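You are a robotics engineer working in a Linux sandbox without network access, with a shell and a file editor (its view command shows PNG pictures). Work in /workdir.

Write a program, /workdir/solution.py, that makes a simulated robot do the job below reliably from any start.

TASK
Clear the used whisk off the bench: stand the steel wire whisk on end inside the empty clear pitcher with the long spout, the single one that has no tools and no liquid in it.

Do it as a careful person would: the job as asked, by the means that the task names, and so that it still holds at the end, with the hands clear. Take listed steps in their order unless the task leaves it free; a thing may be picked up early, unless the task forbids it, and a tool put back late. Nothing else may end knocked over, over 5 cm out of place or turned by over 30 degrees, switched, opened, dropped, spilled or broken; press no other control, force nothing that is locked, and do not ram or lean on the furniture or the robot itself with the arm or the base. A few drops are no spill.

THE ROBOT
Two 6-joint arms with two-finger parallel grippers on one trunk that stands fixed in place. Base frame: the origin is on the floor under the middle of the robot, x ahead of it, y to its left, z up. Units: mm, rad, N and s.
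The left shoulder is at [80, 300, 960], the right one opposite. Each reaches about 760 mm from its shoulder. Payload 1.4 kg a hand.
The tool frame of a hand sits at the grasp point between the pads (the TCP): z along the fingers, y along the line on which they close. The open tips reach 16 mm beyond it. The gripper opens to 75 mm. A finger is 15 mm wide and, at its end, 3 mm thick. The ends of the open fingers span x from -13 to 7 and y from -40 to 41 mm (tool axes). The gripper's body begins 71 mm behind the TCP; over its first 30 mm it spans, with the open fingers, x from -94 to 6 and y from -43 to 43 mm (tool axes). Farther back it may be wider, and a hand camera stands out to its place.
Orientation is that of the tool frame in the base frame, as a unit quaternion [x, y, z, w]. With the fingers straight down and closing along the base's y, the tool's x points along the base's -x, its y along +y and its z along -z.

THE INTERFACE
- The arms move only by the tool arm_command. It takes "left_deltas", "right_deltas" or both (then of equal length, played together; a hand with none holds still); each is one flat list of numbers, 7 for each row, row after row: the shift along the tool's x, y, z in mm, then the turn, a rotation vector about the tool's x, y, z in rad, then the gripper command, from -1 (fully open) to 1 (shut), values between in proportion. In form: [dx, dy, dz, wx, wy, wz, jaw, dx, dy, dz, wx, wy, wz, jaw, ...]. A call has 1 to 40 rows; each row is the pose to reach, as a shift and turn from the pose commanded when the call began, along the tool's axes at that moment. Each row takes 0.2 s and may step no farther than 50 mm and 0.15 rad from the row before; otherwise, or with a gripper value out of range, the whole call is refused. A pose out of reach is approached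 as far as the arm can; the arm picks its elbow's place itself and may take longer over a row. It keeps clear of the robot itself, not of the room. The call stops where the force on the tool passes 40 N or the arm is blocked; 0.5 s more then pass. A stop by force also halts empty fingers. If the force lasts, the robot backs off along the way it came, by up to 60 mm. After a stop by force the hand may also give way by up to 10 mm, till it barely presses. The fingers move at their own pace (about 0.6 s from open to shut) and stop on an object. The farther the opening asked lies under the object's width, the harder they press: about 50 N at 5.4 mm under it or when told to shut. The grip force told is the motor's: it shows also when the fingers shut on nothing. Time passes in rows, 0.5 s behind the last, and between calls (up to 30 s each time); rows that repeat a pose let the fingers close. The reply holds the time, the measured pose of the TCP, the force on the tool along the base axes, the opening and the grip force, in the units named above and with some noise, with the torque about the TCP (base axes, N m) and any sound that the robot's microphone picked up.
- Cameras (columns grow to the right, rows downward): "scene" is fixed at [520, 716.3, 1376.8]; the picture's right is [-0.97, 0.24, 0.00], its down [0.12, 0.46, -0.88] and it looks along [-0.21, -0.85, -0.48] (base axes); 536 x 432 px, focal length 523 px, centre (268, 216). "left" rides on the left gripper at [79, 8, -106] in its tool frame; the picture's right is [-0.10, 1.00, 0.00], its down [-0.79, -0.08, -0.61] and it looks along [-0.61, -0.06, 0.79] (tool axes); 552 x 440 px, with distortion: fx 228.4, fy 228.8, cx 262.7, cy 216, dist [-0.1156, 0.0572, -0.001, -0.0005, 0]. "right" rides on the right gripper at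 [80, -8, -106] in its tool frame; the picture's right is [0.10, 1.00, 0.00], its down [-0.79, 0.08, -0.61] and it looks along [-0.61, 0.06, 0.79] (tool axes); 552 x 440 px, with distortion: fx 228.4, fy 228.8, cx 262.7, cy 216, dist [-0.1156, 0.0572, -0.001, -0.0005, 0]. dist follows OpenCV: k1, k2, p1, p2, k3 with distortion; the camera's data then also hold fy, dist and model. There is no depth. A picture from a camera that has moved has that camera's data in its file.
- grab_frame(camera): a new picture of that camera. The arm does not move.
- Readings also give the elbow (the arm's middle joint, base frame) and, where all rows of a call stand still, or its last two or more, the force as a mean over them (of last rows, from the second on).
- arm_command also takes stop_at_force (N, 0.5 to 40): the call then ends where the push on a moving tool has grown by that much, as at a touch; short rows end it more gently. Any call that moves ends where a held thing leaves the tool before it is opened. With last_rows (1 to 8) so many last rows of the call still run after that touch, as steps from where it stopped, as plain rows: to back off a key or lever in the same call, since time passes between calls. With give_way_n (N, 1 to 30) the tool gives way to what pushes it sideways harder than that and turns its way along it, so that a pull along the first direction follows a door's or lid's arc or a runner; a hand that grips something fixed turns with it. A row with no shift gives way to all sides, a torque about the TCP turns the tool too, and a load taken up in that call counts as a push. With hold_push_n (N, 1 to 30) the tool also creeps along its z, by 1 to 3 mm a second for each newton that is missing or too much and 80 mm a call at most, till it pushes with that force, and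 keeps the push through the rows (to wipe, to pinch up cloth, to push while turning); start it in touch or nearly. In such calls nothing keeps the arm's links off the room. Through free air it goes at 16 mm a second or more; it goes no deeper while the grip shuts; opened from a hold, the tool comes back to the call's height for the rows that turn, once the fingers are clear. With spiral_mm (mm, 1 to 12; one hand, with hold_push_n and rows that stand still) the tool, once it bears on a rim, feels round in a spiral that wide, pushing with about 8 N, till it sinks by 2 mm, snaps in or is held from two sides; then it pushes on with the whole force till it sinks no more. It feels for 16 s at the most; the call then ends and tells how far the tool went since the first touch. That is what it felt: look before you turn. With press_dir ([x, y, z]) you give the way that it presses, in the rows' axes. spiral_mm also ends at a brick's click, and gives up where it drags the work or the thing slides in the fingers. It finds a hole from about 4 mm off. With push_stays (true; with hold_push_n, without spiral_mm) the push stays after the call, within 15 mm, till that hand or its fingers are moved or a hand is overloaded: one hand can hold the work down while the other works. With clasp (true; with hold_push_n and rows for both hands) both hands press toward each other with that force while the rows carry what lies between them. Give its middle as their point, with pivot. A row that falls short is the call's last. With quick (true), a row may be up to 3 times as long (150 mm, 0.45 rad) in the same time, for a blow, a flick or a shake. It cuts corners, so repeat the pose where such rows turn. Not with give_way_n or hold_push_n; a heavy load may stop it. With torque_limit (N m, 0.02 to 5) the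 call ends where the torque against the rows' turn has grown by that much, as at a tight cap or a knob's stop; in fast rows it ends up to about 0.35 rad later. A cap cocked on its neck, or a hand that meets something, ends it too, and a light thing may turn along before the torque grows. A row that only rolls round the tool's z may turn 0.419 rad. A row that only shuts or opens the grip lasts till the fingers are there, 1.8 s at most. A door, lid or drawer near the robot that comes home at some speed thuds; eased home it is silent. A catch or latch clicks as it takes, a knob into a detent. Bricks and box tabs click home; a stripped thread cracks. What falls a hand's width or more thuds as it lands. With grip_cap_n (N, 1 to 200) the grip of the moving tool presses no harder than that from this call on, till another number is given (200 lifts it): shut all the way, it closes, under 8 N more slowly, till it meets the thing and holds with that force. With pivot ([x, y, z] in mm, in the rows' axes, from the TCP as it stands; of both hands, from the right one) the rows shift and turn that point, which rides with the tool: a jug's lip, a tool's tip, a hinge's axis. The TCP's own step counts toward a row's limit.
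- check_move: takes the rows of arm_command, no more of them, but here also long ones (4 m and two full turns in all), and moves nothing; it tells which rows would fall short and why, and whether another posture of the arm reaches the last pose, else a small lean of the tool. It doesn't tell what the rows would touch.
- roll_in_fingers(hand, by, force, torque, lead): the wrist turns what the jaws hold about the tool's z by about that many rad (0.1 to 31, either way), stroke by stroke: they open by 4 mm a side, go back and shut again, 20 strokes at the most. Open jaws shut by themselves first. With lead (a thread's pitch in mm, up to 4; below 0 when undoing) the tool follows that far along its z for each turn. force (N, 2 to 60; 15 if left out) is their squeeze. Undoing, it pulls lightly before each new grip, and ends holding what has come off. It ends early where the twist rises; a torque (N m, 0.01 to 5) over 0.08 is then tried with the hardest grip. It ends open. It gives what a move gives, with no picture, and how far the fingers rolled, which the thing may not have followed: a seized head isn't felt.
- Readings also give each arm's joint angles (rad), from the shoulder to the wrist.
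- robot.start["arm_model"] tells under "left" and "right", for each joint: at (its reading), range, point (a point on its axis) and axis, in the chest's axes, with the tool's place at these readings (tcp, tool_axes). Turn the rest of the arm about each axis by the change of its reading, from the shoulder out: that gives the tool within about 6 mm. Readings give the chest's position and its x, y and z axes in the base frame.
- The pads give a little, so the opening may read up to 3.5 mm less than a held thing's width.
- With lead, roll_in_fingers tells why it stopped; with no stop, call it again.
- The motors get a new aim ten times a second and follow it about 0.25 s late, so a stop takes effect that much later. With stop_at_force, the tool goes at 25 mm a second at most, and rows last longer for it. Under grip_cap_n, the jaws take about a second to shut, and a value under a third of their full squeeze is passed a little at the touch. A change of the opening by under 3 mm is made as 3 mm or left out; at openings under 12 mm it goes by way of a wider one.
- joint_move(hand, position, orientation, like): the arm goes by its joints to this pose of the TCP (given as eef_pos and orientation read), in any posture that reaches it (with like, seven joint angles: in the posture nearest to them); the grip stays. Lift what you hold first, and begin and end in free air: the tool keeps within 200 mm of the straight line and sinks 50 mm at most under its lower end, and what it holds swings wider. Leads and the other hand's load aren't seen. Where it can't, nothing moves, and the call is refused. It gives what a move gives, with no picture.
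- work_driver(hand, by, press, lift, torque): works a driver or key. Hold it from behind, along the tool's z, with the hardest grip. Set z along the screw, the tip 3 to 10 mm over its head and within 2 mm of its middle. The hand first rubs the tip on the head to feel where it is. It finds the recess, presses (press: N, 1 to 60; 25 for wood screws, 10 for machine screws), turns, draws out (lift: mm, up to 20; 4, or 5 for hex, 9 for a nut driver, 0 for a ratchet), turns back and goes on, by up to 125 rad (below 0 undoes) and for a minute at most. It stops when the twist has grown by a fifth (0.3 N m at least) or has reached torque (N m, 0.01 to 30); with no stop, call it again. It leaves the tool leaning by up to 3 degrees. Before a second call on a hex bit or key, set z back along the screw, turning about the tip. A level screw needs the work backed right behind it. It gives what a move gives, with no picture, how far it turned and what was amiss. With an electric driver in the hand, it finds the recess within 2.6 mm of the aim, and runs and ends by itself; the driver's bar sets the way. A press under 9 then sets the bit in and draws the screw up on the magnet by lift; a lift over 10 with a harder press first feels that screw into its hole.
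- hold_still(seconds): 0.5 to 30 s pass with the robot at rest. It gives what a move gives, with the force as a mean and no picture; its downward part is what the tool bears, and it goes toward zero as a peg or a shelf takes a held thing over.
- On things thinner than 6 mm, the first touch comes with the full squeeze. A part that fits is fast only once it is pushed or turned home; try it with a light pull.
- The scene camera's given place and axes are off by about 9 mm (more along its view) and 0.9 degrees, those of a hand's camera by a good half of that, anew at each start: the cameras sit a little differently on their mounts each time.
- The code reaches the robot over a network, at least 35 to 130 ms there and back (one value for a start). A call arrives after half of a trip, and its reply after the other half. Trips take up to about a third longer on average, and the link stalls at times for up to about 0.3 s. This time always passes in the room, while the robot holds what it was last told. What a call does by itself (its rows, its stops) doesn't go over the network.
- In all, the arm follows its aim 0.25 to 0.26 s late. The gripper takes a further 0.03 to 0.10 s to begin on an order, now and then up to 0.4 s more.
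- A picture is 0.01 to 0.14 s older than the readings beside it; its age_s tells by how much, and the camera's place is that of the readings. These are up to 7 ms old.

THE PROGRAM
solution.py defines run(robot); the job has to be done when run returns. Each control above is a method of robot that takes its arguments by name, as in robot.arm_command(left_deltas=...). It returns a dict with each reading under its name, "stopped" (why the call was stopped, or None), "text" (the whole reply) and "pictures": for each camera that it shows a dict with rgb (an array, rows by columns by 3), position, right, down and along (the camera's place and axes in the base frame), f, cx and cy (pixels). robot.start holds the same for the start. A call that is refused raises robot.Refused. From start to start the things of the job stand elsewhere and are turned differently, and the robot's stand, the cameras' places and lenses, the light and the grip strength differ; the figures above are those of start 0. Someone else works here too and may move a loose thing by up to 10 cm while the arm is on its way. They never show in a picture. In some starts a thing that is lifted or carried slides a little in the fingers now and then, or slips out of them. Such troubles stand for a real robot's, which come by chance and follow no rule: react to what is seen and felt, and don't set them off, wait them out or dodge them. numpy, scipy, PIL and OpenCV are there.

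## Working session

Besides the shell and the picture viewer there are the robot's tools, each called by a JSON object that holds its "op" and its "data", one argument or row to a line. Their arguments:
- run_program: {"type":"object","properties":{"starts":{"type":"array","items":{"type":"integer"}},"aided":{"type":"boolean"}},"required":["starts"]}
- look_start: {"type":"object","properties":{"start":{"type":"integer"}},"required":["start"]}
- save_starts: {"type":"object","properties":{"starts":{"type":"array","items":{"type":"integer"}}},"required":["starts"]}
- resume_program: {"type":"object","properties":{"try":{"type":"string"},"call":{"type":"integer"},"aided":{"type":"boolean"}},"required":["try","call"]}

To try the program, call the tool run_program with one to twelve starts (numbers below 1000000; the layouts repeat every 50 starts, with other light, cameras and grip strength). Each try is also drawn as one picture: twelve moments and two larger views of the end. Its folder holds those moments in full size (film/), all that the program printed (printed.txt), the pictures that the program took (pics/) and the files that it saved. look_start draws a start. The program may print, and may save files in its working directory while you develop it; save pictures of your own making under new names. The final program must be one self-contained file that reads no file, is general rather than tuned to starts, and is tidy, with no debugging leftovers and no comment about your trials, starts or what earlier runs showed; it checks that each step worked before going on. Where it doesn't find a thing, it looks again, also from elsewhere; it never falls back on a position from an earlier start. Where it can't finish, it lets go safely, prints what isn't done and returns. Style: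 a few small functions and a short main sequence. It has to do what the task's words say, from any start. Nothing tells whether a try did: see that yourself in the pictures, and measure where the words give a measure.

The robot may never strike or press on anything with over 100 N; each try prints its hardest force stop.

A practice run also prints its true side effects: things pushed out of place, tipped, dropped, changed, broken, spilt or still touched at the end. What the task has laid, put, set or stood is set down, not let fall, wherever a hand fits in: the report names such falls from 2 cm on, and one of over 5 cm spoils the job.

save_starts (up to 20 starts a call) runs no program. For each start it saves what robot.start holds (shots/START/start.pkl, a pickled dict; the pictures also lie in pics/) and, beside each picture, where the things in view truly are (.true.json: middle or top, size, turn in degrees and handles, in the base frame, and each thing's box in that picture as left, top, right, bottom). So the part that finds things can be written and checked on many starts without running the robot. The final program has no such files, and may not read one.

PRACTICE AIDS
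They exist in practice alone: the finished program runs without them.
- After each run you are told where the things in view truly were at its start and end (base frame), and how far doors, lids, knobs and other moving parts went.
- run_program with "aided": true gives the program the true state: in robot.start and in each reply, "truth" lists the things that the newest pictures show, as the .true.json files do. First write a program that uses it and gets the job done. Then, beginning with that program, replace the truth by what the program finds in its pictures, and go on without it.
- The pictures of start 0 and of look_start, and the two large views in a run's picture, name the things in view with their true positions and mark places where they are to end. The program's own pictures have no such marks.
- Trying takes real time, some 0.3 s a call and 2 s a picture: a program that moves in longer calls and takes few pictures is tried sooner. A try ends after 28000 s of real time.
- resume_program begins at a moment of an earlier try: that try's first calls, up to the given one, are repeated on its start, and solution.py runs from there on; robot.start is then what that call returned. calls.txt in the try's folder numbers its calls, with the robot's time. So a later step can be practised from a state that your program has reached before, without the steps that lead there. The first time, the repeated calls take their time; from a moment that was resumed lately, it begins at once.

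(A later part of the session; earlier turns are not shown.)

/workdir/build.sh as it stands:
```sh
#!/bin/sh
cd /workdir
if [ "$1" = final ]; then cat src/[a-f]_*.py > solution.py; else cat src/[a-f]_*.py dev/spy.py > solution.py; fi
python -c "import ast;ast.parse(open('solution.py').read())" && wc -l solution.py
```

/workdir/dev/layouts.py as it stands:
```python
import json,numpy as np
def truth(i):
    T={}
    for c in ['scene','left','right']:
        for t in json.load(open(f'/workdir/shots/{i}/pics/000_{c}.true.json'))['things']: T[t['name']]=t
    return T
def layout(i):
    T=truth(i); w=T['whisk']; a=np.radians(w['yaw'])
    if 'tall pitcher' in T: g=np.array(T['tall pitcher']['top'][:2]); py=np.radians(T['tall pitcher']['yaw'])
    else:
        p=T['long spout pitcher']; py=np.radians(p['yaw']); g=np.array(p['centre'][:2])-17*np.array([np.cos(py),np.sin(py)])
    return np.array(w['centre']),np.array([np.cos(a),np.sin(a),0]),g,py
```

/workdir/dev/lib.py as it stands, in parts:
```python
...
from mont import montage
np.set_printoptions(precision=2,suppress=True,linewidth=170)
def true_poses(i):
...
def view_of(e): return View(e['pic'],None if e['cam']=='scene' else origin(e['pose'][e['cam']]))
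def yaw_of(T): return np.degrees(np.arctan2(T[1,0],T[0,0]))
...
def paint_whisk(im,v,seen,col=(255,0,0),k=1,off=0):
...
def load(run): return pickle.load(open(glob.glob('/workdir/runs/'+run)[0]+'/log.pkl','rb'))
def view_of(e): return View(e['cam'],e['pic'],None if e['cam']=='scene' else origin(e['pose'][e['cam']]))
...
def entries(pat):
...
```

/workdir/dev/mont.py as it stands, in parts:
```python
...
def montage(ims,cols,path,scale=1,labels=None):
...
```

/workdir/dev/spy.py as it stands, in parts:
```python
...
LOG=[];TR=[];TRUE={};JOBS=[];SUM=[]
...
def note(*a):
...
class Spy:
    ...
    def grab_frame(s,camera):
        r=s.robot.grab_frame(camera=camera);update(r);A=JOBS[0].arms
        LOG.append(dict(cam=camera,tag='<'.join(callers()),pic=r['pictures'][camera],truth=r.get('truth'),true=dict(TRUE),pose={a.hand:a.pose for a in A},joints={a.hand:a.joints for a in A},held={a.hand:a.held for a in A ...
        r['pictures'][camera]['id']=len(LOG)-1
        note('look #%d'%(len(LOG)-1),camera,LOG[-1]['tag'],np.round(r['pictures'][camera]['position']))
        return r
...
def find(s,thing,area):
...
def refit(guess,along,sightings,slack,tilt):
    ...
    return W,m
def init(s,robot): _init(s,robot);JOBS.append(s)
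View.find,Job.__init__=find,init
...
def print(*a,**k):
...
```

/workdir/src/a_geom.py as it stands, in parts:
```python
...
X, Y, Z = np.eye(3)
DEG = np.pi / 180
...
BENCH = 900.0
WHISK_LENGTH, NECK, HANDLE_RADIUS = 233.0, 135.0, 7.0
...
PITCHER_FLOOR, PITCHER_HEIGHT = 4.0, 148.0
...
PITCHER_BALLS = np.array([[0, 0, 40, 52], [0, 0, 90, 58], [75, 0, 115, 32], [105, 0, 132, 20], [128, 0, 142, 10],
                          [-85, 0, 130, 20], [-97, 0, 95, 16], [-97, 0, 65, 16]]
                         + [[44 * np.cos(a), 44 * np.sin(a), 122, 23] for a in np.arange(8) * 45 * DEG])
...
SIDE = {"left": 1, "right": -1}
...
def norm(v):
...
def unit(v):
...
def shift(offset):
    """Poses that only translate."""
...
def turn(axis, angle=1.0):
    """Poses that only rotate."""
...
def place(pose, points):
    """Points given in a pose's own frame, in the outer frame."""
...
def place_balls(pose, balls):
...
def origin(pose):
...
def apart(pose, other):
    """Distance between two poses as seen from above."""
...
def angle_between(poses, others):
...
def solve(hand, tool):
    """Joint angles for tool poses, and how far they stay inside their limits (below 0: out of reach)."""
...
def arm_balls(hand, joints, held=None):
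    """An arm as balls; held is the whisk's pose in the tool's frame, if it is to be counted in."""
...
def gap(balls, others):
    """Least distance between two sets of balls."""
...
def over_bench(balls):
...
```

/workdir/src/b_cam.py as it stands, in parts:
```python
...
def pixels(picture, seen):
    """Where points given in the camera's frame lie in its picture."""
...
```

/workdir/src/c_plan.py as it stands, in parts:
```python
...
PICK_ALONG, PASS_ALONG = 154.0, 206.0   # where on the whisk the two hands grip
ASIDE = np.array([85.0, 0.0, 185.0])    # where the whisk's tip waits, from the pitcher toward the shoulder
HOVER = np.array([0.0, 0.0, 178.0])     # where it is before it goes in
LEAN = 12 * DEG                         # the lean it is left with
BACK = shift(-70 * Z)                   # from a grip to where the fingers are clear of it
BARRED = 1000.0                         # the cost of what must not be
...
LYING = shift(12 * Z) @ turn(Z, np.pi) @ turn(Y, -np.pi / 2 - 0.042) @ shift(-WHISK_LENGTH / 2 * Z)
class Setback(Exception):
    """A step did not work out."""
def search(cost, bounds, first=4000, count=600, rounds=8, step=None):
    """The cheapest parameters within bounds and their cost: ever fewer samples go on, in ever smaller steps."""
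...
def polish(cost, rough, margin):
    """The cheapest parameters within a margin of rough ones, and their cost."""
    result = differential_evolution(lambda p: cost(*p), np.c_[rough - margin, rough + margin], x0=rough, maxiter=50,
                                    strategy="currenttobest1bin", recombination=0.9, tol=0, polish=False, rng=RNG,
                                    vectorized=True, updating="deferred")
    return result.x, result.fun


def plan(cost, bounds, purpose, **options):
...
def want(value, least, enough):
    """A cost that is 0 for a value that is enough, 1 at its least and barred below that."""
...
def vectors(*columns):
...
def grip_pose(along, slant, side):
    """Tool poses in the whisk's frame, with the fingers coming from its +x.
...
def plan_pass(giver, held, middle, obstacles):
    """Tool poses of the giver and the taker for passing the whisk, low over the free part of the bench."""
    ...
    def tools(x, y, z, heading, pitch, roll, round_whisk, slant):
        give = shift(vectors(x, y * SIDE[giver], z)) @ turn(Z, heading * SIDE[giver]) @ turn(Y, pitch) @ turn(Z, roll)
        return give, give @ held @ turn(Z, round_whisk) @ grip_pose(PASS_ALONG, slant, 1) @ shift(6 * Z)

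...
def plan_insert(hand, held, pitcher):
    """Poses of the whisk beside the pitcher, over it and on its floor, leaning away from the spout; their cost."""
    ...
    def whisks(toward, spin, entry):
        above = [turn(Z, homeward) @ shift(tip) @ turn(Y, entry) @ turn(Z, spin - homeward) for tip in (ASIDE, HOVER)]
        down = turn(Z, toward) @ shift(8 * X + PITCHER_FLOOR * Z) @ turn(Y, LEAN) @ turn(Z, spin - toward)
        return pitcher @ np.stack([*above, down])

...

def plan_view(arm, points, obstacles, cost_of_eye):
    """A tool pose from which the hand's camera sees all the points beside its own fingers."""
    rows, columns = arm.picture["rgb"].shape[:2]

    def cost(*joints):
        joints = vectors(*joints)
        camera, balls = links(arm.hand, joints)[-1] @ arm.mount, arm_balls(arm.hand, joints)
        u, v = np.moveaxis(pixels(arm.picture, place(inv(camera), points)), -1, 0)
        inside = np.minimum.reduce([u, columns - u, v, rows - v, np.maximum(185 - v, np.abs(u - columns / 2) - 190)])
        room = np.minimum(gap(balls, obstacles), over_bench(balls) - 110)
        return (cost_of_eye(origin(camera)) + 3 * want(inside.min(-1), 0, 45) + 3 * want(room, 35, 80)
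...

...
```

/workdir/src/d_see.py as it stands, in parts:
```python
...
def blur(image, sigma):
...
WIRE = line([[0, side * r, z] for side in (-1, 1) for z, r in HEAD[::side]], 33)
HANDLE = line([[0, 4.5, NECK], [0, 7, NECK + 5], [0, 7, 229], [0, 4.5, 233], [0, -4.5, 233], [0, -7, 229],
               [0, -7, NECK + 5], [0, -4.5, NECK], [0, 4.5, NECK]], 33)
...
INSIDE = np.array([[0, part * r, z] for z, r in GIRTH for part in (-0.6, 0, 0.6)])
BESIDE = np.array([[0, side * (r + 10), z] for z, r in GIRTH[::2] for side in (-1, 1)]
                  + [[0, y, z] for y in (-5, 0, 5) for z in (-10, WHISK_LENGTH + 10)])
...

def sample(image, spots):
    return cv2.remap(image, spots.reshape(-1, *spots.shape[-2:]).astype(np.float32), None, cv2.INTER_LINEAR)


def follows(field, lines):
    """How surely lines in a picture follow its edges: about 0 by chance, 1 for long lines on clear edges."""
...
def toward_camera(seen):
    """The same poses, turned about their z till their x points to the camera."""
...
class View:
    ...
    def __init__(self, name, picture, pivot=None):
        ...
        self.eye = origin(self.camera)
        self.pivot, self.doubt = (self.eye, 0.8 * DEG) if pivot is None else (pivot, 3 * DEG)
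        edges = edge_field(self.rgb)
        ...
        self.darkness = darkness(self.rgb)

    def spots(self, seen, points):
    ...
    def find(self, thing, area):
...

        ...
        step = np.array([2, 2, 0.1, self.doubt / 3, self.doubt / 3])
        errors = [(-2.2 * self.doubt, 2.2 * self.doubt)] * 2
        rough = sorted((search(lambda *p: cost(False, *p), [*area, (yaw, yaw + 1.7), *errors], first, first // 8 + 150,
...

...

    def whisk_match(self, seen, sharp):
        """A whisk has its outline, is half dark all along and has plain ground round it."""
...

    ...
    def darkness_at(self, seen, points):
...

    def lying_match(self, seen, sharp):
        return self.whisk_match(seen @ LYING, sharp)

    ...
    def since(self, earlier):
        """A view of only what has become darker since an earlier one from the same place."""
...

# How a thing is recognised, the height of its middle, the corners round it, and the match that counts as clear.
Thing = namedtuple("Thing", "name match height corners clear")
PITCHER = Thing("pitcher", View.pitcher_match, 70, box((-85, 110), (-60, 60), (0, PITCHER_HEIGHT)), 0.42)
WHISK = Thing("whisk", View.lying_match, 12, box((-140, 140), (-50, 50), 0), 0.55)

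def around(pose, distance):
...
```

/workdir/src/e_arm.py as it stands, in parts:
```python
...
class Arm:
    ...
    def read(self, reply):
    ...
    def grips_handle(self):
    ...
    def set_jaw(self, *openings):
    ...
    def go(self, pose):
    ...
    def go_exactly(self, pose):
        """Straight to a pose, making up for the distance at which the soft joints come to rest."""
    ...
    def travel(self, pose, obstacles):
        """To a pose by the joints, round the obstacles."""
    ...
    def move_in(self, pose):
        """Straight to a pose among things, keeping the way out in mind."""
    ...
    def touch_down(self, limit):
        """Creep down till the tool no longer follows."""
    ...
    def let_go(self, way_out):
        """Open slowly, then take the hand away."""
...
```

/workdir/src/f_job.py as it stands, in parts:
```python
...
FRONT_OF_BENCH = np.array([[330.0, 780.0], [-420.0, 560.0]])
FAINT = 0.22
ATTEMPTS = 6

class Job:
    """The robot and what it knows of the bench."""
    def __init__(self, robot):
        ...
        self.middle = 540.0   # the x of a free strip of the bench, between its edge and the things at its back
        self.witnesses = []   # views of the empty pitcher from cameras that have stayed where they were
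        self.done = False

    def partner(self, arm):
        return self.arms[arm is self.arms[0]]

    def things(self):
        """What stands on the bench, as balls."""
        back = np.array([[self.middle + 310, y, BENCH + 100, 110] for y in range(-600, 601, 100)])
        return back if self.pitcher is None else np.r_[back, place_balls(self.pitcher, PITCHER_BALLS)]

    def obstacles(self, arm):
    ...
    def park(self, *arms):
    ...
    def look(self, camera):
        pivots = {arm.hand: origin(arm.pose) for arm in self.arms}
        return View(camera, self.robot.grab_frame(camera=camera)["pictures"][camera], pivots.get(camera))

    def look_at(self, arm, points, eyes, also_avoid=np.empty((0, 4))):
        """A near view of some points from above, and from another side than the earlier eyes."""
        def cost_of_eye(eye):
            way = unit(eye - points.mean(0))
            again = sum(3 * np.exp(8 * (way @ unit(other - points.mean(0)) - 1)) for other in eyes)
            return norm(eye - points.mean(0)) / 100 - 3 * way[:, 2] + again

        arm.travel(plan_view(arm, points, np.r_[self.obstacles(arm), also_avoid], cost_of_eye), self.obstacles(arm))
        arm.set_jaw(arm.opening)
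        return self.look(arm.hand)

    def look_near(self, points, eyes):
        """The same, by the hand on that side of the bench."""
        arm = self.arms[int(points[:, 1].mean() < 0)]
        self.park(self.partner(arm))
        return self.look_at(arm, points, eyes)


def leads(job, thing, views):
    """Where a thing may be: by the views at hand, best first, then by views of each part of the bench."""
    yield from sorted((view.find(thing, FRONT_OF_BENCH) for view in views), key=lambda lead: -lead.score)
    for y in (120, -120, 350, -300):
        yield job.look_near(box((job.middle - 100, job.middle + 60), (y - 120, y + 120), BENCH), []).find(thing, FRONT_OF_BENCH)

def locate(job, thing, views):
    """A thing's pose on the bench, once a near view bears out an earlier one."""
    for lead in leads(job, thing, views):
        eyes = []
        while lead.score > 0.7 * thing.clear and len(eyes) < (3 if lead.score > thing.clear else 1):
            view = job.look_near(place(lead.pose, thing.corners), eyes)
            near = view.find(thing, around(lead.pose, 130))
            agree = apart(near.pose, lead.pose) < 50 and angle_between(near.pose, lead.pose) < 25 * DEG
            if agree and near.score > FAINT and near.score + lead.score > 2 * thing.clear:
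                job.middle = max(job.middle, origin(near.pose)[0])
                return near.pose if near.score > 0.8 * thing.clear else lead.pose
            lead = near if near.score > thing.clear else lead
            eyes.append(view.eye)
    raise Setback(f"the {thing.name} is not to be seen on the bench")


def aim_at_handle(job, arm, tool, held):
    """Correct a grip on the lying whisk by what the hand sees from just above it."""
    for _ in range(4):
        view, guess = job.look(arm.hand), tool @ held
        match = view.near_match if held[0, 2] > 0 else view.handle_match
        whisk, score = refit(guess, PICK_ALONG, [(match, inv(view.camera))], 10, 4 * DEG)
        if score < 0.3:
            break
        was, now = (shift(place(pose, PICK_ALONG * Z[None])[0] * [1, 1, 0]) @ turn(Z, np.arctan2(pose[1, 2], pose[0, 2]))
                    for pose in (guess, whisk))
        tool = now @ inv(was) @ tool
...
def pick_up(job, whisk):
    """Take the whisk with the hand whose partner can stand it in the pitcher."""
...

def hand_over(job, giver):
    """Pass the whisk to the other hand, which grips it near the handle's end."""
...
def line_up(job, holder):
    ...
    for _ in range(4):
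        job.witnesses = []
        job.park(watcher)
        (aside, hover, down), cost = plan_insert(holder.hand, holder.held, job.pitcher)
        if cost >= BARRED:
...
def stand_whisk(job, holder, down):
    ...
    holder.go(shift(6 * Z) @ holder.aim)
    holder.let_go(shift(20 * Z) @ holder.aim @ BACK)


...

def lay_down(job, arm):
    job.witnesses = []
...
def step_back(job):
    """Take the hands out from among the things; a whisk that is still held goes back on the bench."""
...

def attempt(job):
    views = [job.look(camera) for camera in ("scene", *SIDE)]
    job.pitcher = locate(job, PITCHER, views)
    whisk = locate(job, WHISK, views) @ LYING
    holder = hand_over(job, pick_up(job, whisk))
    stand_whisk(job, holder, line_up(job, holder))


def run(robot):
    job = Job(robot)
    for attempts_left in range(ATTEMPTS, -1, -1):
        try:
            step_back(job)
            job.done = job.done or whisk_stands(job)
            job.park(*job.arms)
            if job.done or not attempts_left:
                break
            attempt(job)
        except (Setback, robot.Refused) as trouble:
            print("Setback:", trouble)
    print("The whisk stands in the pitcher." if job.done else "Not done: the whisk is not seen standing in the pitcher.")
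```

View /workdir/view/a.png

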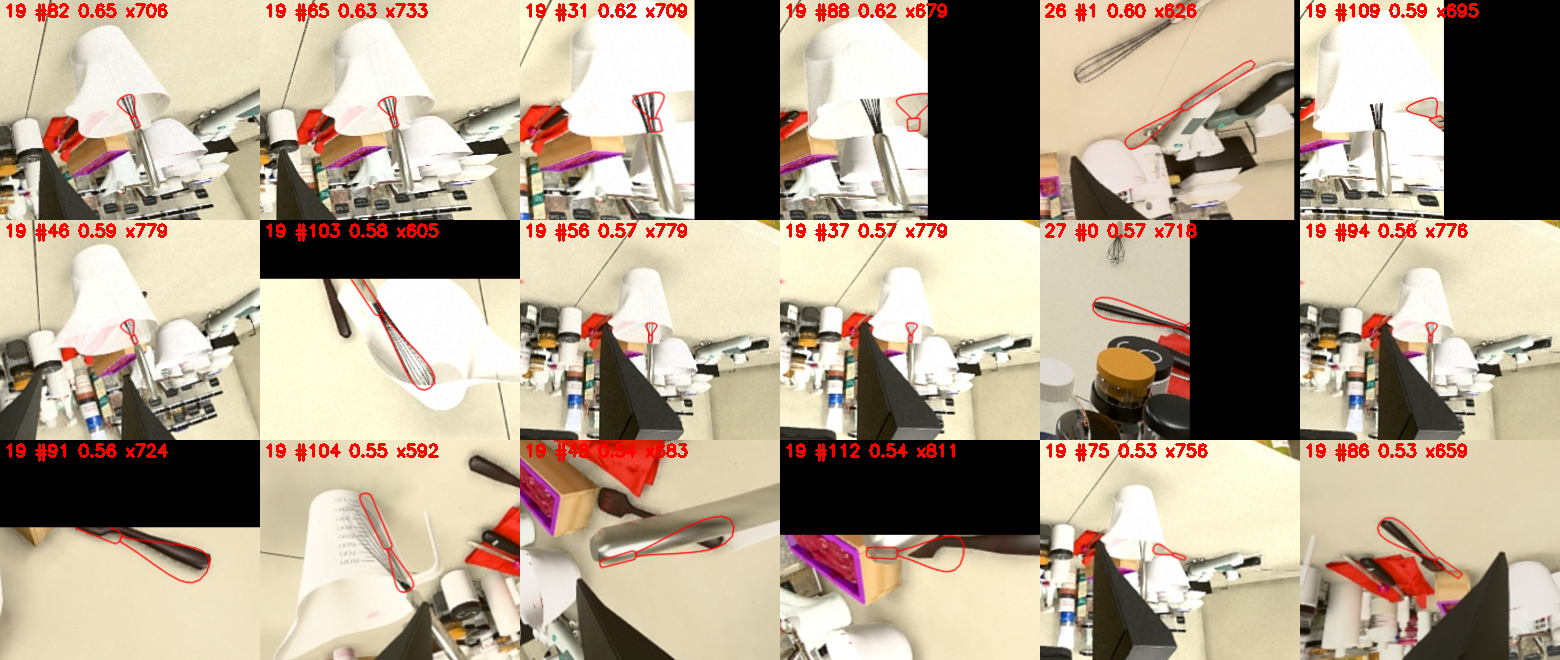

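```bash
cd /workdir; cat > dev/t_w3.py <<'E'
exec(open('/workdir/dev/lib.py').read())
R={True:[],False:[]}
for e in entries(sys.argv[1]):
    for f in e['fits']:
        if f[0]!='whisk' or e['tag']=='attempt': continue
        d=inv(e['true']['whisk'])@f[3];ok=bool(norm(origin(d))<100 and abs(yaw_of(d))<15 and e['true']['w']['centre'][2]<930)
        v=view_of(e);facing=toward_camera((f[1]@LYING)[None])
        g=blur(v.rgb.astype(np.float32).mean(2),0.5);ridge=1-g/cv2.morphologyEx(g,cv2.MORPH_CLOSE,np.ones((5,5))).clip(60);ridge=blur(ridge,2)
        dk=sample(v.darkness,v.spots(facing,INSIDE)).reshape(7,9).mean(-1);ar=np.abs(sample(v.darkness,v.spots(facing,BESIDE))).mean()
        o=[follows(v.edges[1],[v.spots(facing,p) for p in ps])[0] for ps in ((WIRE,WIRE*[1,.4,1],HANDLE),(WIRE,),(HANDLE,))]
        rd=sample(ridge,v.spots(facing,INSIDE)).reshape(7,9).mean(-1)
        R[ok].append([f[2],*o,ar,rd[:3].min(),rd[:3].mean(),dk[:3].mean(),dk[4:].mean()])
print('score outline wire handle around ridgemin ridgemean darkhead darkhandle')
for k in R: print(k,len(R[k]));print(np.percentile(np.array(R[k]),[0,5,25,50,75,95,100],axis=0).round(3))
E
sed -i 's/precision=2/precision=3/' dev/lib.py; python dev/t_w3.py '01[01]_*'
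```

```text
score outline wire handle around ridgemin ridgemean darkhead darkhandle
True 22
[[0.57  0.223 0.073 0.104 0.023 0.032 0.056 0.189 0.155]
 [0.599 0.228 0.112 0.138 0.027 0.048 0.066 0.198 0.159]
 [0.668 0.265 0.244 0.183 0.031 0.066 0.081 0.216 0.186]
 [0.703 0.389 0.407 0.226 0.041 0.083 0.098 0.261 0.226]
 [0.785 0.408 0.494 0.271 0.065 0.093 0.116 0.305 0.265]
 [0.87  0.505 0.591 0.391 0.08  0.135 0.153 0.352 0.318]
 [0.93  0.525 0.625 0.407 0.102 0.154 0.162 0.365 0.374]]
False 75
[[ 0.366  0.046 -0.015 -0.063  0.019  0.     0.003  0.093  0.057]
 [ 0.382  0.105  0.018 -0.034  0.042  0.001  0.007  0.135  0.15 ]
 [ 0.429  0.153  0.057  0.045  0.076  0.006  0.017  0.184  0.21 ]
 [ 0.47   0.176  0.096  0.103  0.099  0.021  0.046  0.273  0.255]
 [ 0.5    0.21   0.141  0.153  0.119  0.067  0.075  0.343  0.306]
 [ 0.6    0.265  0.179  0.197  0.152  0.141  0.173  0.397  0.386]
 [ 0.655  0.307  0.417  0.422  0.177  0.19   0.231  0.439  0.45 ]]
```

```bash
cd /workdir; cat > dev/t_end0.py <<'E'
exec(open('/workdir/dev/lib.py').read())
ims=[];lab=[]
for e in entries(sys.argv[1]):
    if 'whisk_stands' in e['tag'] and 'frames' not in e['tag']:
        v=view_of(e);seen=e['fits'][0][1];u,w=v.spots(seen,np.array([[0,0,110.]]))[0];k=1.2 if e['cam']!='scene' else 1
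        ims.append(cv2.warpAffine(v.rgb,np.array([[k,0,130-k*u],[0,k,110-k*w]]),(260,220)));lab.append('%d #%d %s el%d'%(e['start'],e['i'],e['cam'][0],np.degrees(np.arcsin(unit(origin(inv(seen))-70*Z)[2]))))
montage(ims,6,'view/a.png',1,lab)
E
python dev/t_end0.py '011_*'
```

```text
(no output)
```

View /workdir/view/a.png

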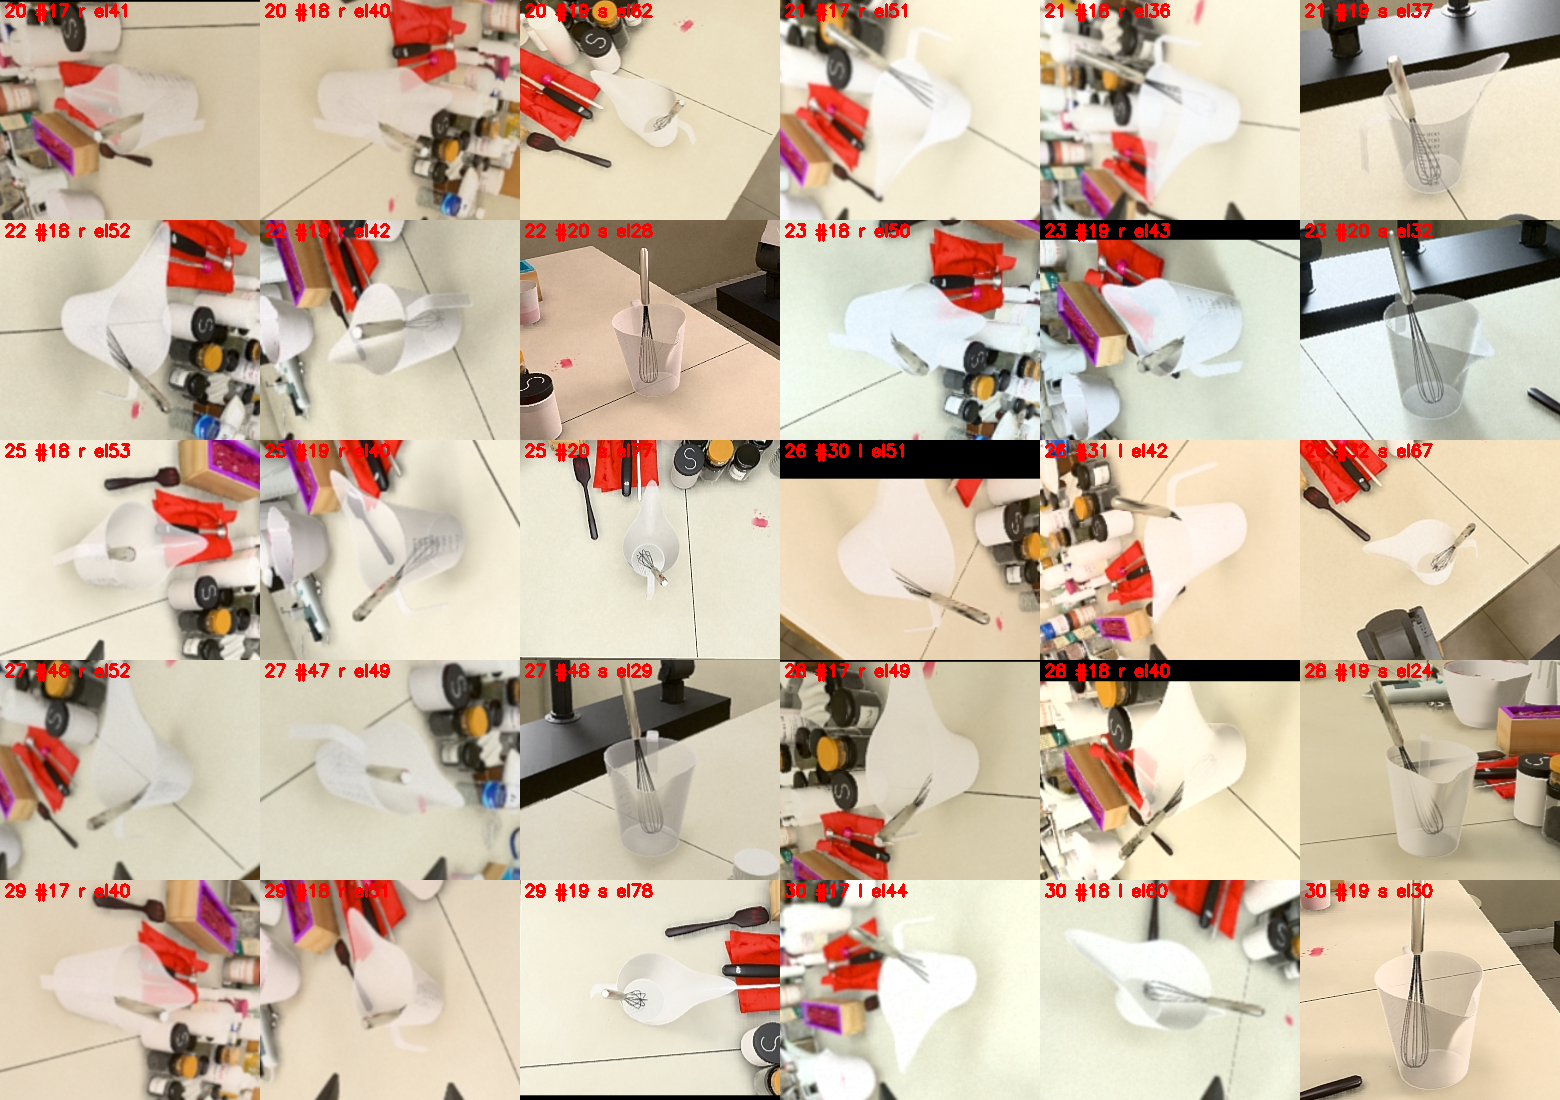

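```bash
cd /workdir; cat > dev/t_end.py <<'E'
exec(open('/workdir/dev/lib.py').read())
def stand(v,seen,match):
    def poses(toward,lean,x,y): return seen@turn(Z,toward)@shift(vectors(x,y,PITCHER_FLOOR))@turn(Y,lean)
    f,c=search(lambda *p:-match(poses(*p),True),[(-4,4),(8*DEG,35*DEG),(-25,25),(-15,15)],6000,900,8)
    return poses(*f),-c,f
ims=[];lab=[]
for e in entries(sys.argv[1]):
    if e['cam']=='scene' and (e['tag'].startswith('whisk_stands') or e['tag']=='hand_over'):
        v=view_of(e);d=v.since(view_of(e['log'][0]));seen=e['fits'][0][1]
        def shade(s,sharp):
            f=toward_camera(s);dark=d.darkness_at(f,INSIDE).reshape(-1,7,9).mean(-1)
            return np.minimum(dark/0.12,1).mean(-1)-4*d.darkness_at(f,BESIDE).mean(-1)
        o=[stand(v,seen,m) for m in (d.whisk_match,d.head_match,shade)]
        print(e['start'],e['tag'][:12],'%.2f'%e['fits'][0][2],np.array([x[1] for x in o]),np.degrees(o[1][2][:2]).round(),o[1][2][2:].round())
        if e['tag']!='hand_over':
            im=d.rgb.astype(np.uint8);paint_whisk(im,v,o[1][0]);u,w=v.spots(seen,np.array([[0,0,110.]]))[0]
            ims.append(cv2.warpAffine(im,np.array([[1,0,130-u],[0,1,110-w]]),(260,220)));lab.append(e['start'])
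montage(ims,5,'view/a.png',1,lab)
E
python dev/t_end.py '011_*' | sort -k2,2 -s
```

```text
20 hand_over 0.82 [0.187 0.219 0.221] [41. 22.] [12. 15.]
21 hand_over 0.59 [0.125 0.101 0.142] [-42.  29.] [ -5. -14.]
22 hand_over 0.82 [0.051 0.071 0.074] [-97.  20.] [  1. -14.]
23 hand_over 0.77 [0.106 0.121 0.102] [-58.  13.] [-8. 11.]
25 hand_over 0.82 [0.082 0.101 0.037] [220.  27.] [-8. -1.]
26 hand_over 1.00 [0.064 0.085 0.036] [68. 17.] [-4. 11.]
27 hand_over 0.81 [0.132 0.156 0.183] [-98.  29.] [ 22. -14.]
27 hand_over 0.80 [0.175 0.15  0.268] [-102.   30.] [ 6. -5.]
27 hand_over 0.81 [0.173 0.135 0.277] [-97.  27.] [24. -4.]
28 hand_over 0.88 [0.146 0.102 0.262] [79. 24.] [22.  7.]
29 hand_over 1.01 [0.027 0.034 0.013] [-103.   26.] [16. 15.]
30 hand_over 0.84 [0.129 0.267 0.076] [-34.  31.] [ 25. -10.]
20 whisk_stands 0.72 [0.54  0.562 0.95 ] [-158.   26.] [-8. -2.]
21 whisk_stands 0.56 [0.721 0.854 0.934] [-165.   14.] [18. 15.]
22 whisk_stands 0.69 [0.824 0.979 0.912] [-206.   17.] [-1. 13.]
23 whisk_stands 0.67 [0.968 0.952 0.929] [-175.   27.] [-12.   2.]
25 whisk_stands 0.73 [0.703 0.663 0.931] [200.  35.] [-25.  -8.]
26 whisk_stands 0.82 [0.875 0.759 0.987] [-172.   26.] [-1. -2.]
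27 whisk_stands 0.69 [0.71  0.936 0.794] [214.  21.] [  5. -11.]
28 whisk_stands 0.77 [0.663 0.525 0.724] [-38.  34.] [-25.  -1.]
29 whisk_stands 0.87 [0.686 0.636 0.969] [-179.   29.] [-7.  6.]
30 whisk_stands 0.69 [0.843 0.811 0.975] [40.  8.] [-23. -13.]
```

View /workdir/view/a.png

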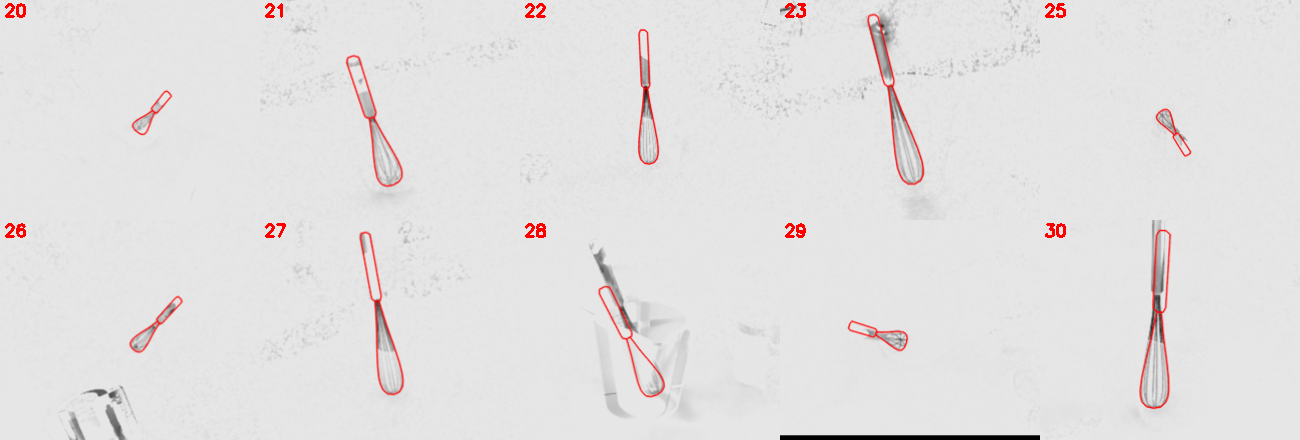

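```bash
cd /workdir; python - <<'E'
def sub(f,a,b):
    s=open(f).read(); assert a in s,(f,a); open(f,'w').write(s.replace(a,b,1))
def cut(f,a,b,new):
    s=open(f).read();i=s.index(a);j=s.index(b,i) if b else len(s);open(f,'w').write(s[:i]+new+s[j:])
p,d,j='src/c_plan.py','src/d_see.py','src/f_job.py'
sub(p,'[85.0, 0.0, 185.0]','[85.0, 0.0, 195.0]');sub(p,'[0.0, 0.0, 178.0]','[0.0, 0.0, 188.0]')
sub(p,'LEAN = 12 * DEG','LEAN = 13 * DEG');sub(p,'shift(8 * X + PITCHER_FLOOR * Z)','shift(10 * X + PITCHER_FLOOR * Z)')
sub(p,'grip_pose(PASS_ALONG, slant, 1) @ shift(6 * Z)','grip_pose(PASS_ALONG, slant, 1) @ shift(7 * Z)')
cut(p,'def plan_view',None,'''def plan_view(arm, points, obstacles, eyes):
    """A tool pose from which the hand's camera sees the points beside its fingers, from above and unlike other eyes."""
    rows, columns = arm.picture["rgb"].shape[:2]
    middle = points.mean(0)

    def cameras(heading, rise, distance, roll, nod, pan):
        return (shift(middle) @ turn(Z, heading) @ turn(Y, np.pi / 2 + rise) @ shift(-distance[..., None] * Z)
                @ turn(Z, roll - np.pi / 2) @ turn(X, -nod) @ turn(Y, pan))

    def cost(heading, rise, distance, *turns):
        camera = cameras(heading, rise, distance, *turns)
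        joints, slack = solve(arm.hand, camera @ inv(arm.mount))
        balls = arm_balls(arm.hand, joints)
        u, v = np.moveaxis(pixels(arm.picture, place(inv(camera), points)), -1, 0)
        inside = np.minimum.reduce([u, columns - u, v, rows - v, np.maximum(185 - v, np.abs(u - columns / 2) - 190)])
        again = sum(np.exp(8 * (unit(origin(camera) - middle) @ unit(eye - middle) - 1)) for eye in eyes)
        return (distance / 100 - 3 * np.sin(rise) + 3 * again + 3 * want(inside.min(-1), 0, 45) + want(slack, 0.05, 0.2)
                + 3 * want(np.minimum(gap(balls, obstacles), over_bench(balls) - 110), 35, 80)
                + 0.15 * norm(joints - arm.joints))

    bounds = [(-2.2, 2.2), (0.4, 1.5), (240, 600), (1.2, 5.1), (0, 0.7), (-0.6, 0.6)]
    return cameras(*plan(cost, bounds, "to look from", first=8000, count=600)) @ inv(arm.mount)
''')
sub(d,'(pivot, 3 * DEG)','(pivot, 4 * DEG)')
sub(d,'[(-2.2 * self.doubt, 2.2 * self.doubt)]','[(-2.8 * self.doubt, 2.8 * self.doubt)]')
sub(d,'''def sample(image, spots):
    return cv2.remap(image, spots.reshape(-1, *spots.shape[-2:]).astype(np.float32), None, cv2.INTER_LINEAR)
''','''def sample(image, spots, outside=0):
    spots = spots.reshape(-1, *spots.shape[-2:]).astype(np.float32)
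    return cv2.remap(image, spots, None, cv2.INTER_LINEAR, borderValue=outside)
''')
cut(d,'    def whisk_match','    def lying_match','''    def shading(self, facing, parts, plainly_dark):
        """Whether so many sevenths of a whisk, from its tip on, are half dark and have plain ground round them."""
        beside = BESIDE[BESIDE[:, 2] < parts * WHISK_LENGTH / 6]
        ground = np.abs(sample(self.darkness, self.spots(facing, beside), outside=0.3)).mean(-1)
        dark = sample(self.darkness, self.spots(facing, INSIDE[:9 * parts])).reshape(-1, parts, 9).mean(-1)
        return np.interp(dark, [0, plainly_dark, 0.4, 0.7], [0, 1, 1, -1]).mean(-1) - 3 * ground

    def whisk_match(self, seen, sharp):
        facing = toward_camera(seen)
        lines = [self.spots(facing, points) for points in (WIRE, WIRE * [1, 0.4, 1], HANDLE)]
        return 0.5 * self.shading(facing, 7, 0.2) + follows(self.edges[sharp], lines)

    def head_match(self, seen, sharp):
        facing = toward_camera(seen)
        lines = [self.spots(facing, WIRE * [1, part, 1]) for part in (1, 1, 0.4)]
        return 0.3 * self.shading(facing, 4, 0.1) + follows(self.edges[sharp], lines)

''')
sub(j,'ATTEMPTS = 6','ATTEMPTS = 10')
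cut(j,'        self.witnesses = []   #','    def partner','''        self.before = None    # the fixed camera's view of the empty pitcher
        self.was_over = False  # whether the whisk was last seen to near the pitcher's mouth
        self.done = False

''')
cut(j,'    def look_at(','def leads','''    def look_at(self, arm, points, eyes, also_avoid=np.empty((0, 4))):
        """A near view of some points by a hand."""
        arm.travel(plan_view(arm, points, np.r_[self.obstacles(arm), also_avoid], eyes), self.obstacles(arm))
        arm.set_jaw(arm.opening)
        return self.look(arm.hand)

    def look_near(self, points, eyes):
        """The same, by the hand on that side of the bench."""
        arm = self.arms[int(points[:, 1].mean() < 0)]
        self.park(self.partner(arm))
        return self.look_at(arm, points, eyes)

    def follow_pitcher(self):
        """Keep the pitcher's place up to date where the fixed camera shows it."""
        view = self.look("scene")
        found = view.find(PITCHER, around(self.pitcher, 130))
        if found.score > PITCHER.sure and apart(found.pose, self.pitcher) > 15:
            self.pitcher, self.before = found.pose, view
        return view


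''')
sub(d,'''and the match that counts as clear.
Thing = namedtuple("Thing", "name match height corners clear")''','''and the scores that are fair and sure.
Thing = namedtuple("Thing", "name match height corners fair sure")''')
sub(d,'PITCHER_HEIGHT)), 0.42)','PITCHER_HEIGHT)), 0.35, 0.52)');sub(d,'(-50, 50), 0), 0.55)','(-50, 50), 0), 0.48, 0.57)')
cut(j,'def locate','def aim_at_handle','''def locate(job, thing, views):
    """A thing's pose on the bench, once a near view bears out an earlier one."""
    for lead in leads(job, thing, views):
        eyes = []
        while lead.score > thing.fair and len(eyes) < (3 if lead.score > thing.sure else 1):
            view = job.look_near(place(lead.pose, thing.corners), eyes)
            near = view.find(thing, around(lead.pose, 130))
            agree = apart(near.pose, lead.pose) < 60 and angle_between(near.pose, lead.pose) < 25 * DEG
            if agree and near.score > thing.fair and max(near.score, lead.score) > thing.sure:
                return near.pose
            lead = near if near.score > thing.sure else lead
            eyes.append(view.eye)
    raise Setback(f"the {thing.name} is not to be seen on the bench")


def survey(job):
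    """Find the pitcher; gives the pose of the lying whisk."""
    views = [job.look(camera) for camera in ("scene", *SIDE)]
    found = views[0].find(PITCHER, FRONT_OF_BENCH)
    job.pitcher = found.pose if found.score > PITCHER.sure else locate(job, PITCHER, views)
    job.before = views[0]
    job.middle = max(job.middle, origin(job.pitcher)[0])
    return locate(job, WHISK, views) @ LYING


''')
sub(j,'FAINT = 0.22\n','')
sub(j,'[(match, inv(view.camera))], 10, 4 * DEG)','[(match, inv(view.camera))], 12, 4 * DEG)')
cut(j,'def hand_over','def lay_down','''def sight_handle(job, taker, guess, grip):
    """The pose of the whisk in the other hand, from three looks on the way to it."""
    whisk, sightings = guess, []
    for stop in ([0, -12, -80], [0, 12, -65], [0, 0, -42]):
        taker.move_in(whisk @ grip @ shift(np.array(stop)))
        view = job.look(taker.hand)
        sightings.append((view.handle_match, inv(view.camera)))
        fitted, score = refit(guess, 190, sightings, 16, 5 * DEG)
        seen = score > 0.1 + 0.2 * len(sightings)
        whisk = fitted if seen else whisk
    if not seen:
        raise Setback("the whisk's handle is not in front of the other hand")
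    return whisk


def hand_over(job, giver):
    """Pass the whisk to the other hand, which grips it near the handle's end."""
    job.follow_pitcher()
    taker = job.partner(giver)
    give, take = plan_pass(giver.hand, giver.held, job.middle, job.things())
    grip = inv(give @ giver.held) @ take
    giver.travel(give, job.obstacles(giver))
    guess = giver.pose @ giver.held
    taker.opening = 72.0
    taker.travel(guess @ grip @ shift(-80 * Z), job.obstacles(taker))
    taker.move_in(sight_handle(job, taker, guess, grip) @ grip)
    taker.set_jaw(30, 0, 0)
    if not taker.grips_handle():
        raise Setback("the other hand did not get hold of the whisk")
    taker.held, taker.way_out = inv(grip), None
    giver.let_go(giver.aim @ BACK)
    return taker


def insertion(job, holder):
    """The whisk's poses beside the pitcher, over it and in it."""
    poses, cost = plan_insert(holder.hand, holder.held, job.pitcher)
    if cost >= BARRED:
        raise Setback("no clear pose within reach to stand the whisk in the pitcher")
    return poses


def sight_head(job, guess, earlier):
    """Where the whisk's head has come to with respect to the pitcher, in views from the places of earlier ones.

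    Gives the whisk's pose or None, and for each camera that shows the pitcher where it shows it.
    """
    sightings, places = [], {}
    for before in earlier:
        view = job.look(before.name)
        found = view.find(PITCHER, around(job.pitcher, 130))
        if found.score > PITCHER.fair and angle_between(found.pose, job.pitcher) < 25 * DEG:
            places[view.name] = found.pose
            frame = found.seen @ inv(found.pose) @ shift(origin(found.pose) - origin(job.pitcher))
            if abs(unit(origin(frame @ guess)) @ (frame @ guess)[:3, 2]) < np.cos(25 * DEG):
                sightings.append((view.since(before).head_match, frame))
    whisk, score = refit(guess, 170, sightings, 15, 7 * DEG) if sightings else (None, 0)
    return whisk if score > 0.25 + 0.15 * len(sightings) else None, places


def line_up(job, holder):
    """Bring the whisk over the pitcher's mouth while the free hand and the fixed camera watch."""
    watcher, eyes = job.partner(holder), []
    for _ in range(5):
        job.park(watcher)
        scene = job.follow_pitcher()
        poses = insertion(job, holder)
        aside, hover, down = poses @ inv(holder.held)
        job.was_over = True
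        holder.travel(aside, job.obstacles(holder))
        points = np.r_[place(job.pitcher, PITCHER.corners * [0.7, 1, 1]), place(poses[1], 150 * Z[None])]
        swept = arm_balls(holder.hand, solve(holder.hand, np.stack([hover, down]))[0], holder.held).reshape(-1, 4)
        earlier = [job.look_at(watcher, points, [scene.eye, origin(hover), *eyes], swept), job.look("scene")]
        eyes.append(earlier[0].eye)
        holder.go_exactly(hover)
        whisk, places = sight_head(job, holder.pose @ holder.held, earlier)
        if whisk is not None:
            holder.held = inv(holder.pose) @ whisk
            _, hover, down = insertion(job, holder)
            if apart(whisk, hover) < 40 and angle_between(whisk, hover) < 25 * DEG:
                holder.go_exactly(hover @ inv(holder.held))
                return down, places
    raise Setback("the whisk is not seen over the pitcher's mouth")


def stand_whisk(job, holder, down, places):
    """Lower the whisk till it bears on the pitcher's floor, and leave it there."""
    holder.move_in(shift(35 * Z) @ down @ inv(holder.held))
    holder.touch_down(96)
    if origin(holder.pose @ holder.held)[2] > BENCH + 50:
        raise Setback("the whisk met something above the pitcher's floor")
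    for camera, pose in places.items():
        found = job.look(camera).find(PITCHER, around(pose, 130))
        if found.score > PITCHER.sure and apart(found.pose, pose) > 35:
            raise Setback("the pitcher is no longer where it was")
    holder.go(shift(6 * Z) @ holder.aim)
    holder.let_go(shift(20 * Z) @ holder.aim @ BACK)


def whisk_stands(job):
    """Whether the fixed camera shows that a whisk has come to stand in the pitcher."""
    view = job.look("scene")
    seen, change = view.find(PITCHER, around(job.pitcher, 130)).seen, view.since(job.before)

    def cost(toward, lean, x, y):
        return -change.whisk_match(seen @ turn(Z, toward) @ shift(vectors(x, y, PITCHER_FLOOR)) @ turn(Y, lean), True)

    return search(cost, [(-4, 4), (8 * DEG, 38 * DEG), (-28, 28), (-18, 18)], first=6000, count=900)[1] < -0.38


''')
sub(j,'''    job.witnesses = []
    job.park(job.partner(arm))
    tool = plan_lay''','''    job.was_over = False
    job.park(job.partner(arm))
    tool = plan_lay''')
sub(j,'''        back = np.array([[self.middle + 310, y, BENCH + 100, 110] for y in range(-600, 601, 100)])
        return back if self.pitcher is None else np.r_[back, place_balls(self.pitcher, PITCHER_BALLS)]
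''','''        back = np.array([[self.middle + 310, y, BENCH + 100, 110] for y in range(-600, 601, 100)])
        return back if self.pitcher is None else np.r_[back, place_balls(self.pitcher, PITCHER_BALLS), self.standing]
''')
sub(j,"        self.done = False\n","        self.standing = np.empty((0, 4))\n        self.done = False\n")
sub(j,'''    holder.let_go(shift(20 * Z) @ holder.aim @ BACK)
''','''    job.standing = place_balls(down, np.array([[0, 0, z, 35] for z in (160, 210)]))
    holder.let_go(shift(20 * Z) @ holder.aim @ BACK)
''')
cut(j,'def attempt',None,'''def attempt(job):
    job.was_over = False
    holder = hand_over(job, pick_up(job, survey(job)))
    stand_whisk(job, holder, *line_up(job, holder))


def run(robot):
    job = Job(robot)
    for attempts_left in range(ATTEMPTS, -1, -1):
        try:
            step_back(job)
            job.park(*job.arms)
            if job.was_over and whisk_stands(job):
                print("The whisk stands in the pitcher.")
                return
            if attempts_left:
                attempt(job)
        except (Setback, robot.Refused) as trouble:
            print("Setback:", trouble)
    print("Not done: the whisk is not seen standing in the pitcher.")
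''')
sub(j,"        self.done = False\n","")
sub('dev/spy.py',"        return r\n    def joint_move","        TXT.write('%s %s\\n'%(r['clock'],r['text'].replace('\\n',' | ')));TXT.flush()\n        return r\n    def joint_move")
sub('dev/spy.py',"LOG=[];","TXT=open('texts.txt','w');LOG=[];")
sub('dev/spy.py',"def init(s,robot)","""_search=search
def search(cost,bounds,*a,**k):
    r=_search(cost,bounds,*a,**k);c=sys._getframe(1).f_code.co_name
    if c=='plan': c=sys._getframe(2).f_code.co_name
    if c in('whisk_stands','plan_insert','plan_pass','plan_view','plan_lay','plan_pick'): note('  search',c,'%.2f'%r[1],r[0])
    return r
def init(s,robot)""")
E
./build.sh; cat > dev/t_view.py <<'E'
exec(open('/workdir/dev/lib.py').read())
class R: pass
for i in range(int(sys.argv[1]),50,int(sys.argv[2])):
    r=R();r.start=pickle.load(open(f'/workdir/shots/{i}/start.pkl','rb'));job=Job(r);W,P=true_poses(i);job.pitcher=P;job.middle=max(540,origin(P)[0]);L,Rt=job.arms
    for a in job.arms: a.joints=solve(a.hand,a.home)[0]
    o='%2d'%i;t0=time.time()
    def rep(a,pts,obs,eyes):
        try: T=plan_view(a,pts,obs,eyes)
        except Setback: return ' FAIL',np.zeros(3)
        e=origin(T@a.mount);w=e-pts.mean(0)
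        return ' %d/%d'%(norm(w),np.degrees(np.arcsin(unit(w)[2]))),e
    eyes=[]
    for k in range(2): s,e=rep(L,place(W@inv(LYING),WHISK.corners),job.obstacles(L),eyes);o+=s;eyes.append(e)
    held=inv(grip_pose(PASS_ALONG,18*DEG,1)@shift(7*Z));poses,c=plan_insert('right',held,P);o+=' | c%.1f |'%c
    T=poses@inv(held);q=solve('right',T)[0];sw=arm_balls('right',q,held).reshape(-1,4)
    eyes=[np.array(r.start['pictures']['scene']['position']),origin(T[1])]
    for k in range(2): s,e=rep(L,np.r_[place(P,PITCHER.corners*[.7,1,1]),place(poses[1],150*Z[None])],np.r_[job.things(),sw],eyes);o+=s;eyes.append(e)
    print(o,'%.1f'%(time.time()-t0),end='\n' if i%2 else ' || ')
E
python dev/t_view.py 0 1
```

```text
1004 solution.py
 0 322/57 362/40 | c0.0 | 349/55 370/28 3.4 ||  1 333/52 350/59 | c0.1 | 372/38 408/30 3.4
 2 326/69 334/53 | c0.0 | 373/43 393/23 3.5 ||  3 323/51 367/43 | c0.1 | 382/38 390/36 3.6
 4 329/62 340/55 | c0.1 | 359/40 347/38 3.4 ||  5 314/54 368/38 | c0.0 | 371/38 407/40 3.3
 6 322/50 365/38 | c1.5 | 438/33 421/26 3.3 ||  7 321/73 329/54 | c0.2 | 382/42 369/33 3.3
 8 345/68 340/48 | c0.2 | 392/37 375/27 3.3 ||  9 321/59 345/44 | c0.1 | 371/45 384/33 3.3
10 322/64 327/74 | c0.1 | 378/35 394/35 3.2 || 11 321/58 348/46 | c0.2 | 359/43 409/45 3.2
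12 332/58 344/52 | c0.2 | 382/44 394/30 3.3 || 13 329/80 322/51 | c0.1 | 349/37 395/30 3.3
14 319/58 342/40 | c0.0 | 377/30 378/32 3.3 || 15 327/57 334/42 | c0.1 | 375/41 396/30 3.4
16 324/48 375/38 | c0.2 | 347/42 387/36 3.3 || 17 328/55 344/66 | c0.2 | 375/39 391/30 3.3
18 319/54 360/38 | c0.3 | 368/37 390/26 3.5 || 19 316/61 334/43 | c0.2 | 371/34 395/26 3.3
20 329/53 357/40 | c0.7 | 381/25 368/28 3.2 || 21 318/56 358/46 | c0.1 | 343/44 383/32 3.2
22 317/52 373/39 | c0.1 | 369/45 390/39 3.2 || 23 325/58 338/76 | c0.0 | 369/42 403/34 3.1
24 336/42 391/33 | c0.3 | 355/41 384/36 3.0 || 25 333/69 326/55 | c0.1 | 371/32 367/34 3.0
26 316/55 388/39 | c0.1 | 363/28 362/33 3.0 || 27 326/57 380/42 | c0.0 | 371/35 393/28 3.0
28 322/57 364/46 | c0.2 | 383/31 418/33 3.1 || 29 329/67 331/53 | c0.2 | 374/39 366/32 3.2
30 319/60 344/44 | c0.3 | 369/42 388/47 3.2 || 31 322/59 369/43 | c0.1 | 382/46 376/35 3.1
32 329/51 368/37 | c0.1 | 396/41 392/28 3.4 || 33 321/56 350/46 | c0.0 | 356/45 372/38 3.4
34 324/66 328/58 | c0.1 | 348/35 401/25 3.4 || 35 324/58 354/41 | c0.0 | 369/36 396/24 3.3
36 328/57 342/76 | c0.0 | 397/42 409/42 3.3 || 37 325/54 397/39 | c0.3 | 377/44 379/23 3.4
38 328/49 387/35 | c0.1 | 370/28 418/22 3.3 || 39 329/64 344/42 | c0.1 | 380/38 387/34 3.4
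40 324/53 385/40 | c0.3 | 373/44 386/42 3.4 || 41 315/54 372/37 | c0.0 | 374/39 390/32 3.2
42 321/60 333/85 | c0.3 | 366/35 368/24 3.2 || 43 320/57 341/44 | c0.1 | 352/33 379/26 3.2
44 335/51 396/35 | c0.4 | 367/30 409/25 3.2 || 45 323/54 384/37 | c0.0 | 370/37 386/29 3.1
46 318/50 395/38 | c0.5 | 358/30 406/24 3.1 || 47 315/57 365/43 | c0.2 | 379/37 366/28 3.1
48 331/68 328/57 | c0.1 | 341/30 384/31 3.2 || 49 335/79 333/48 | c0.1 | 371/29 384/29 3.2
```

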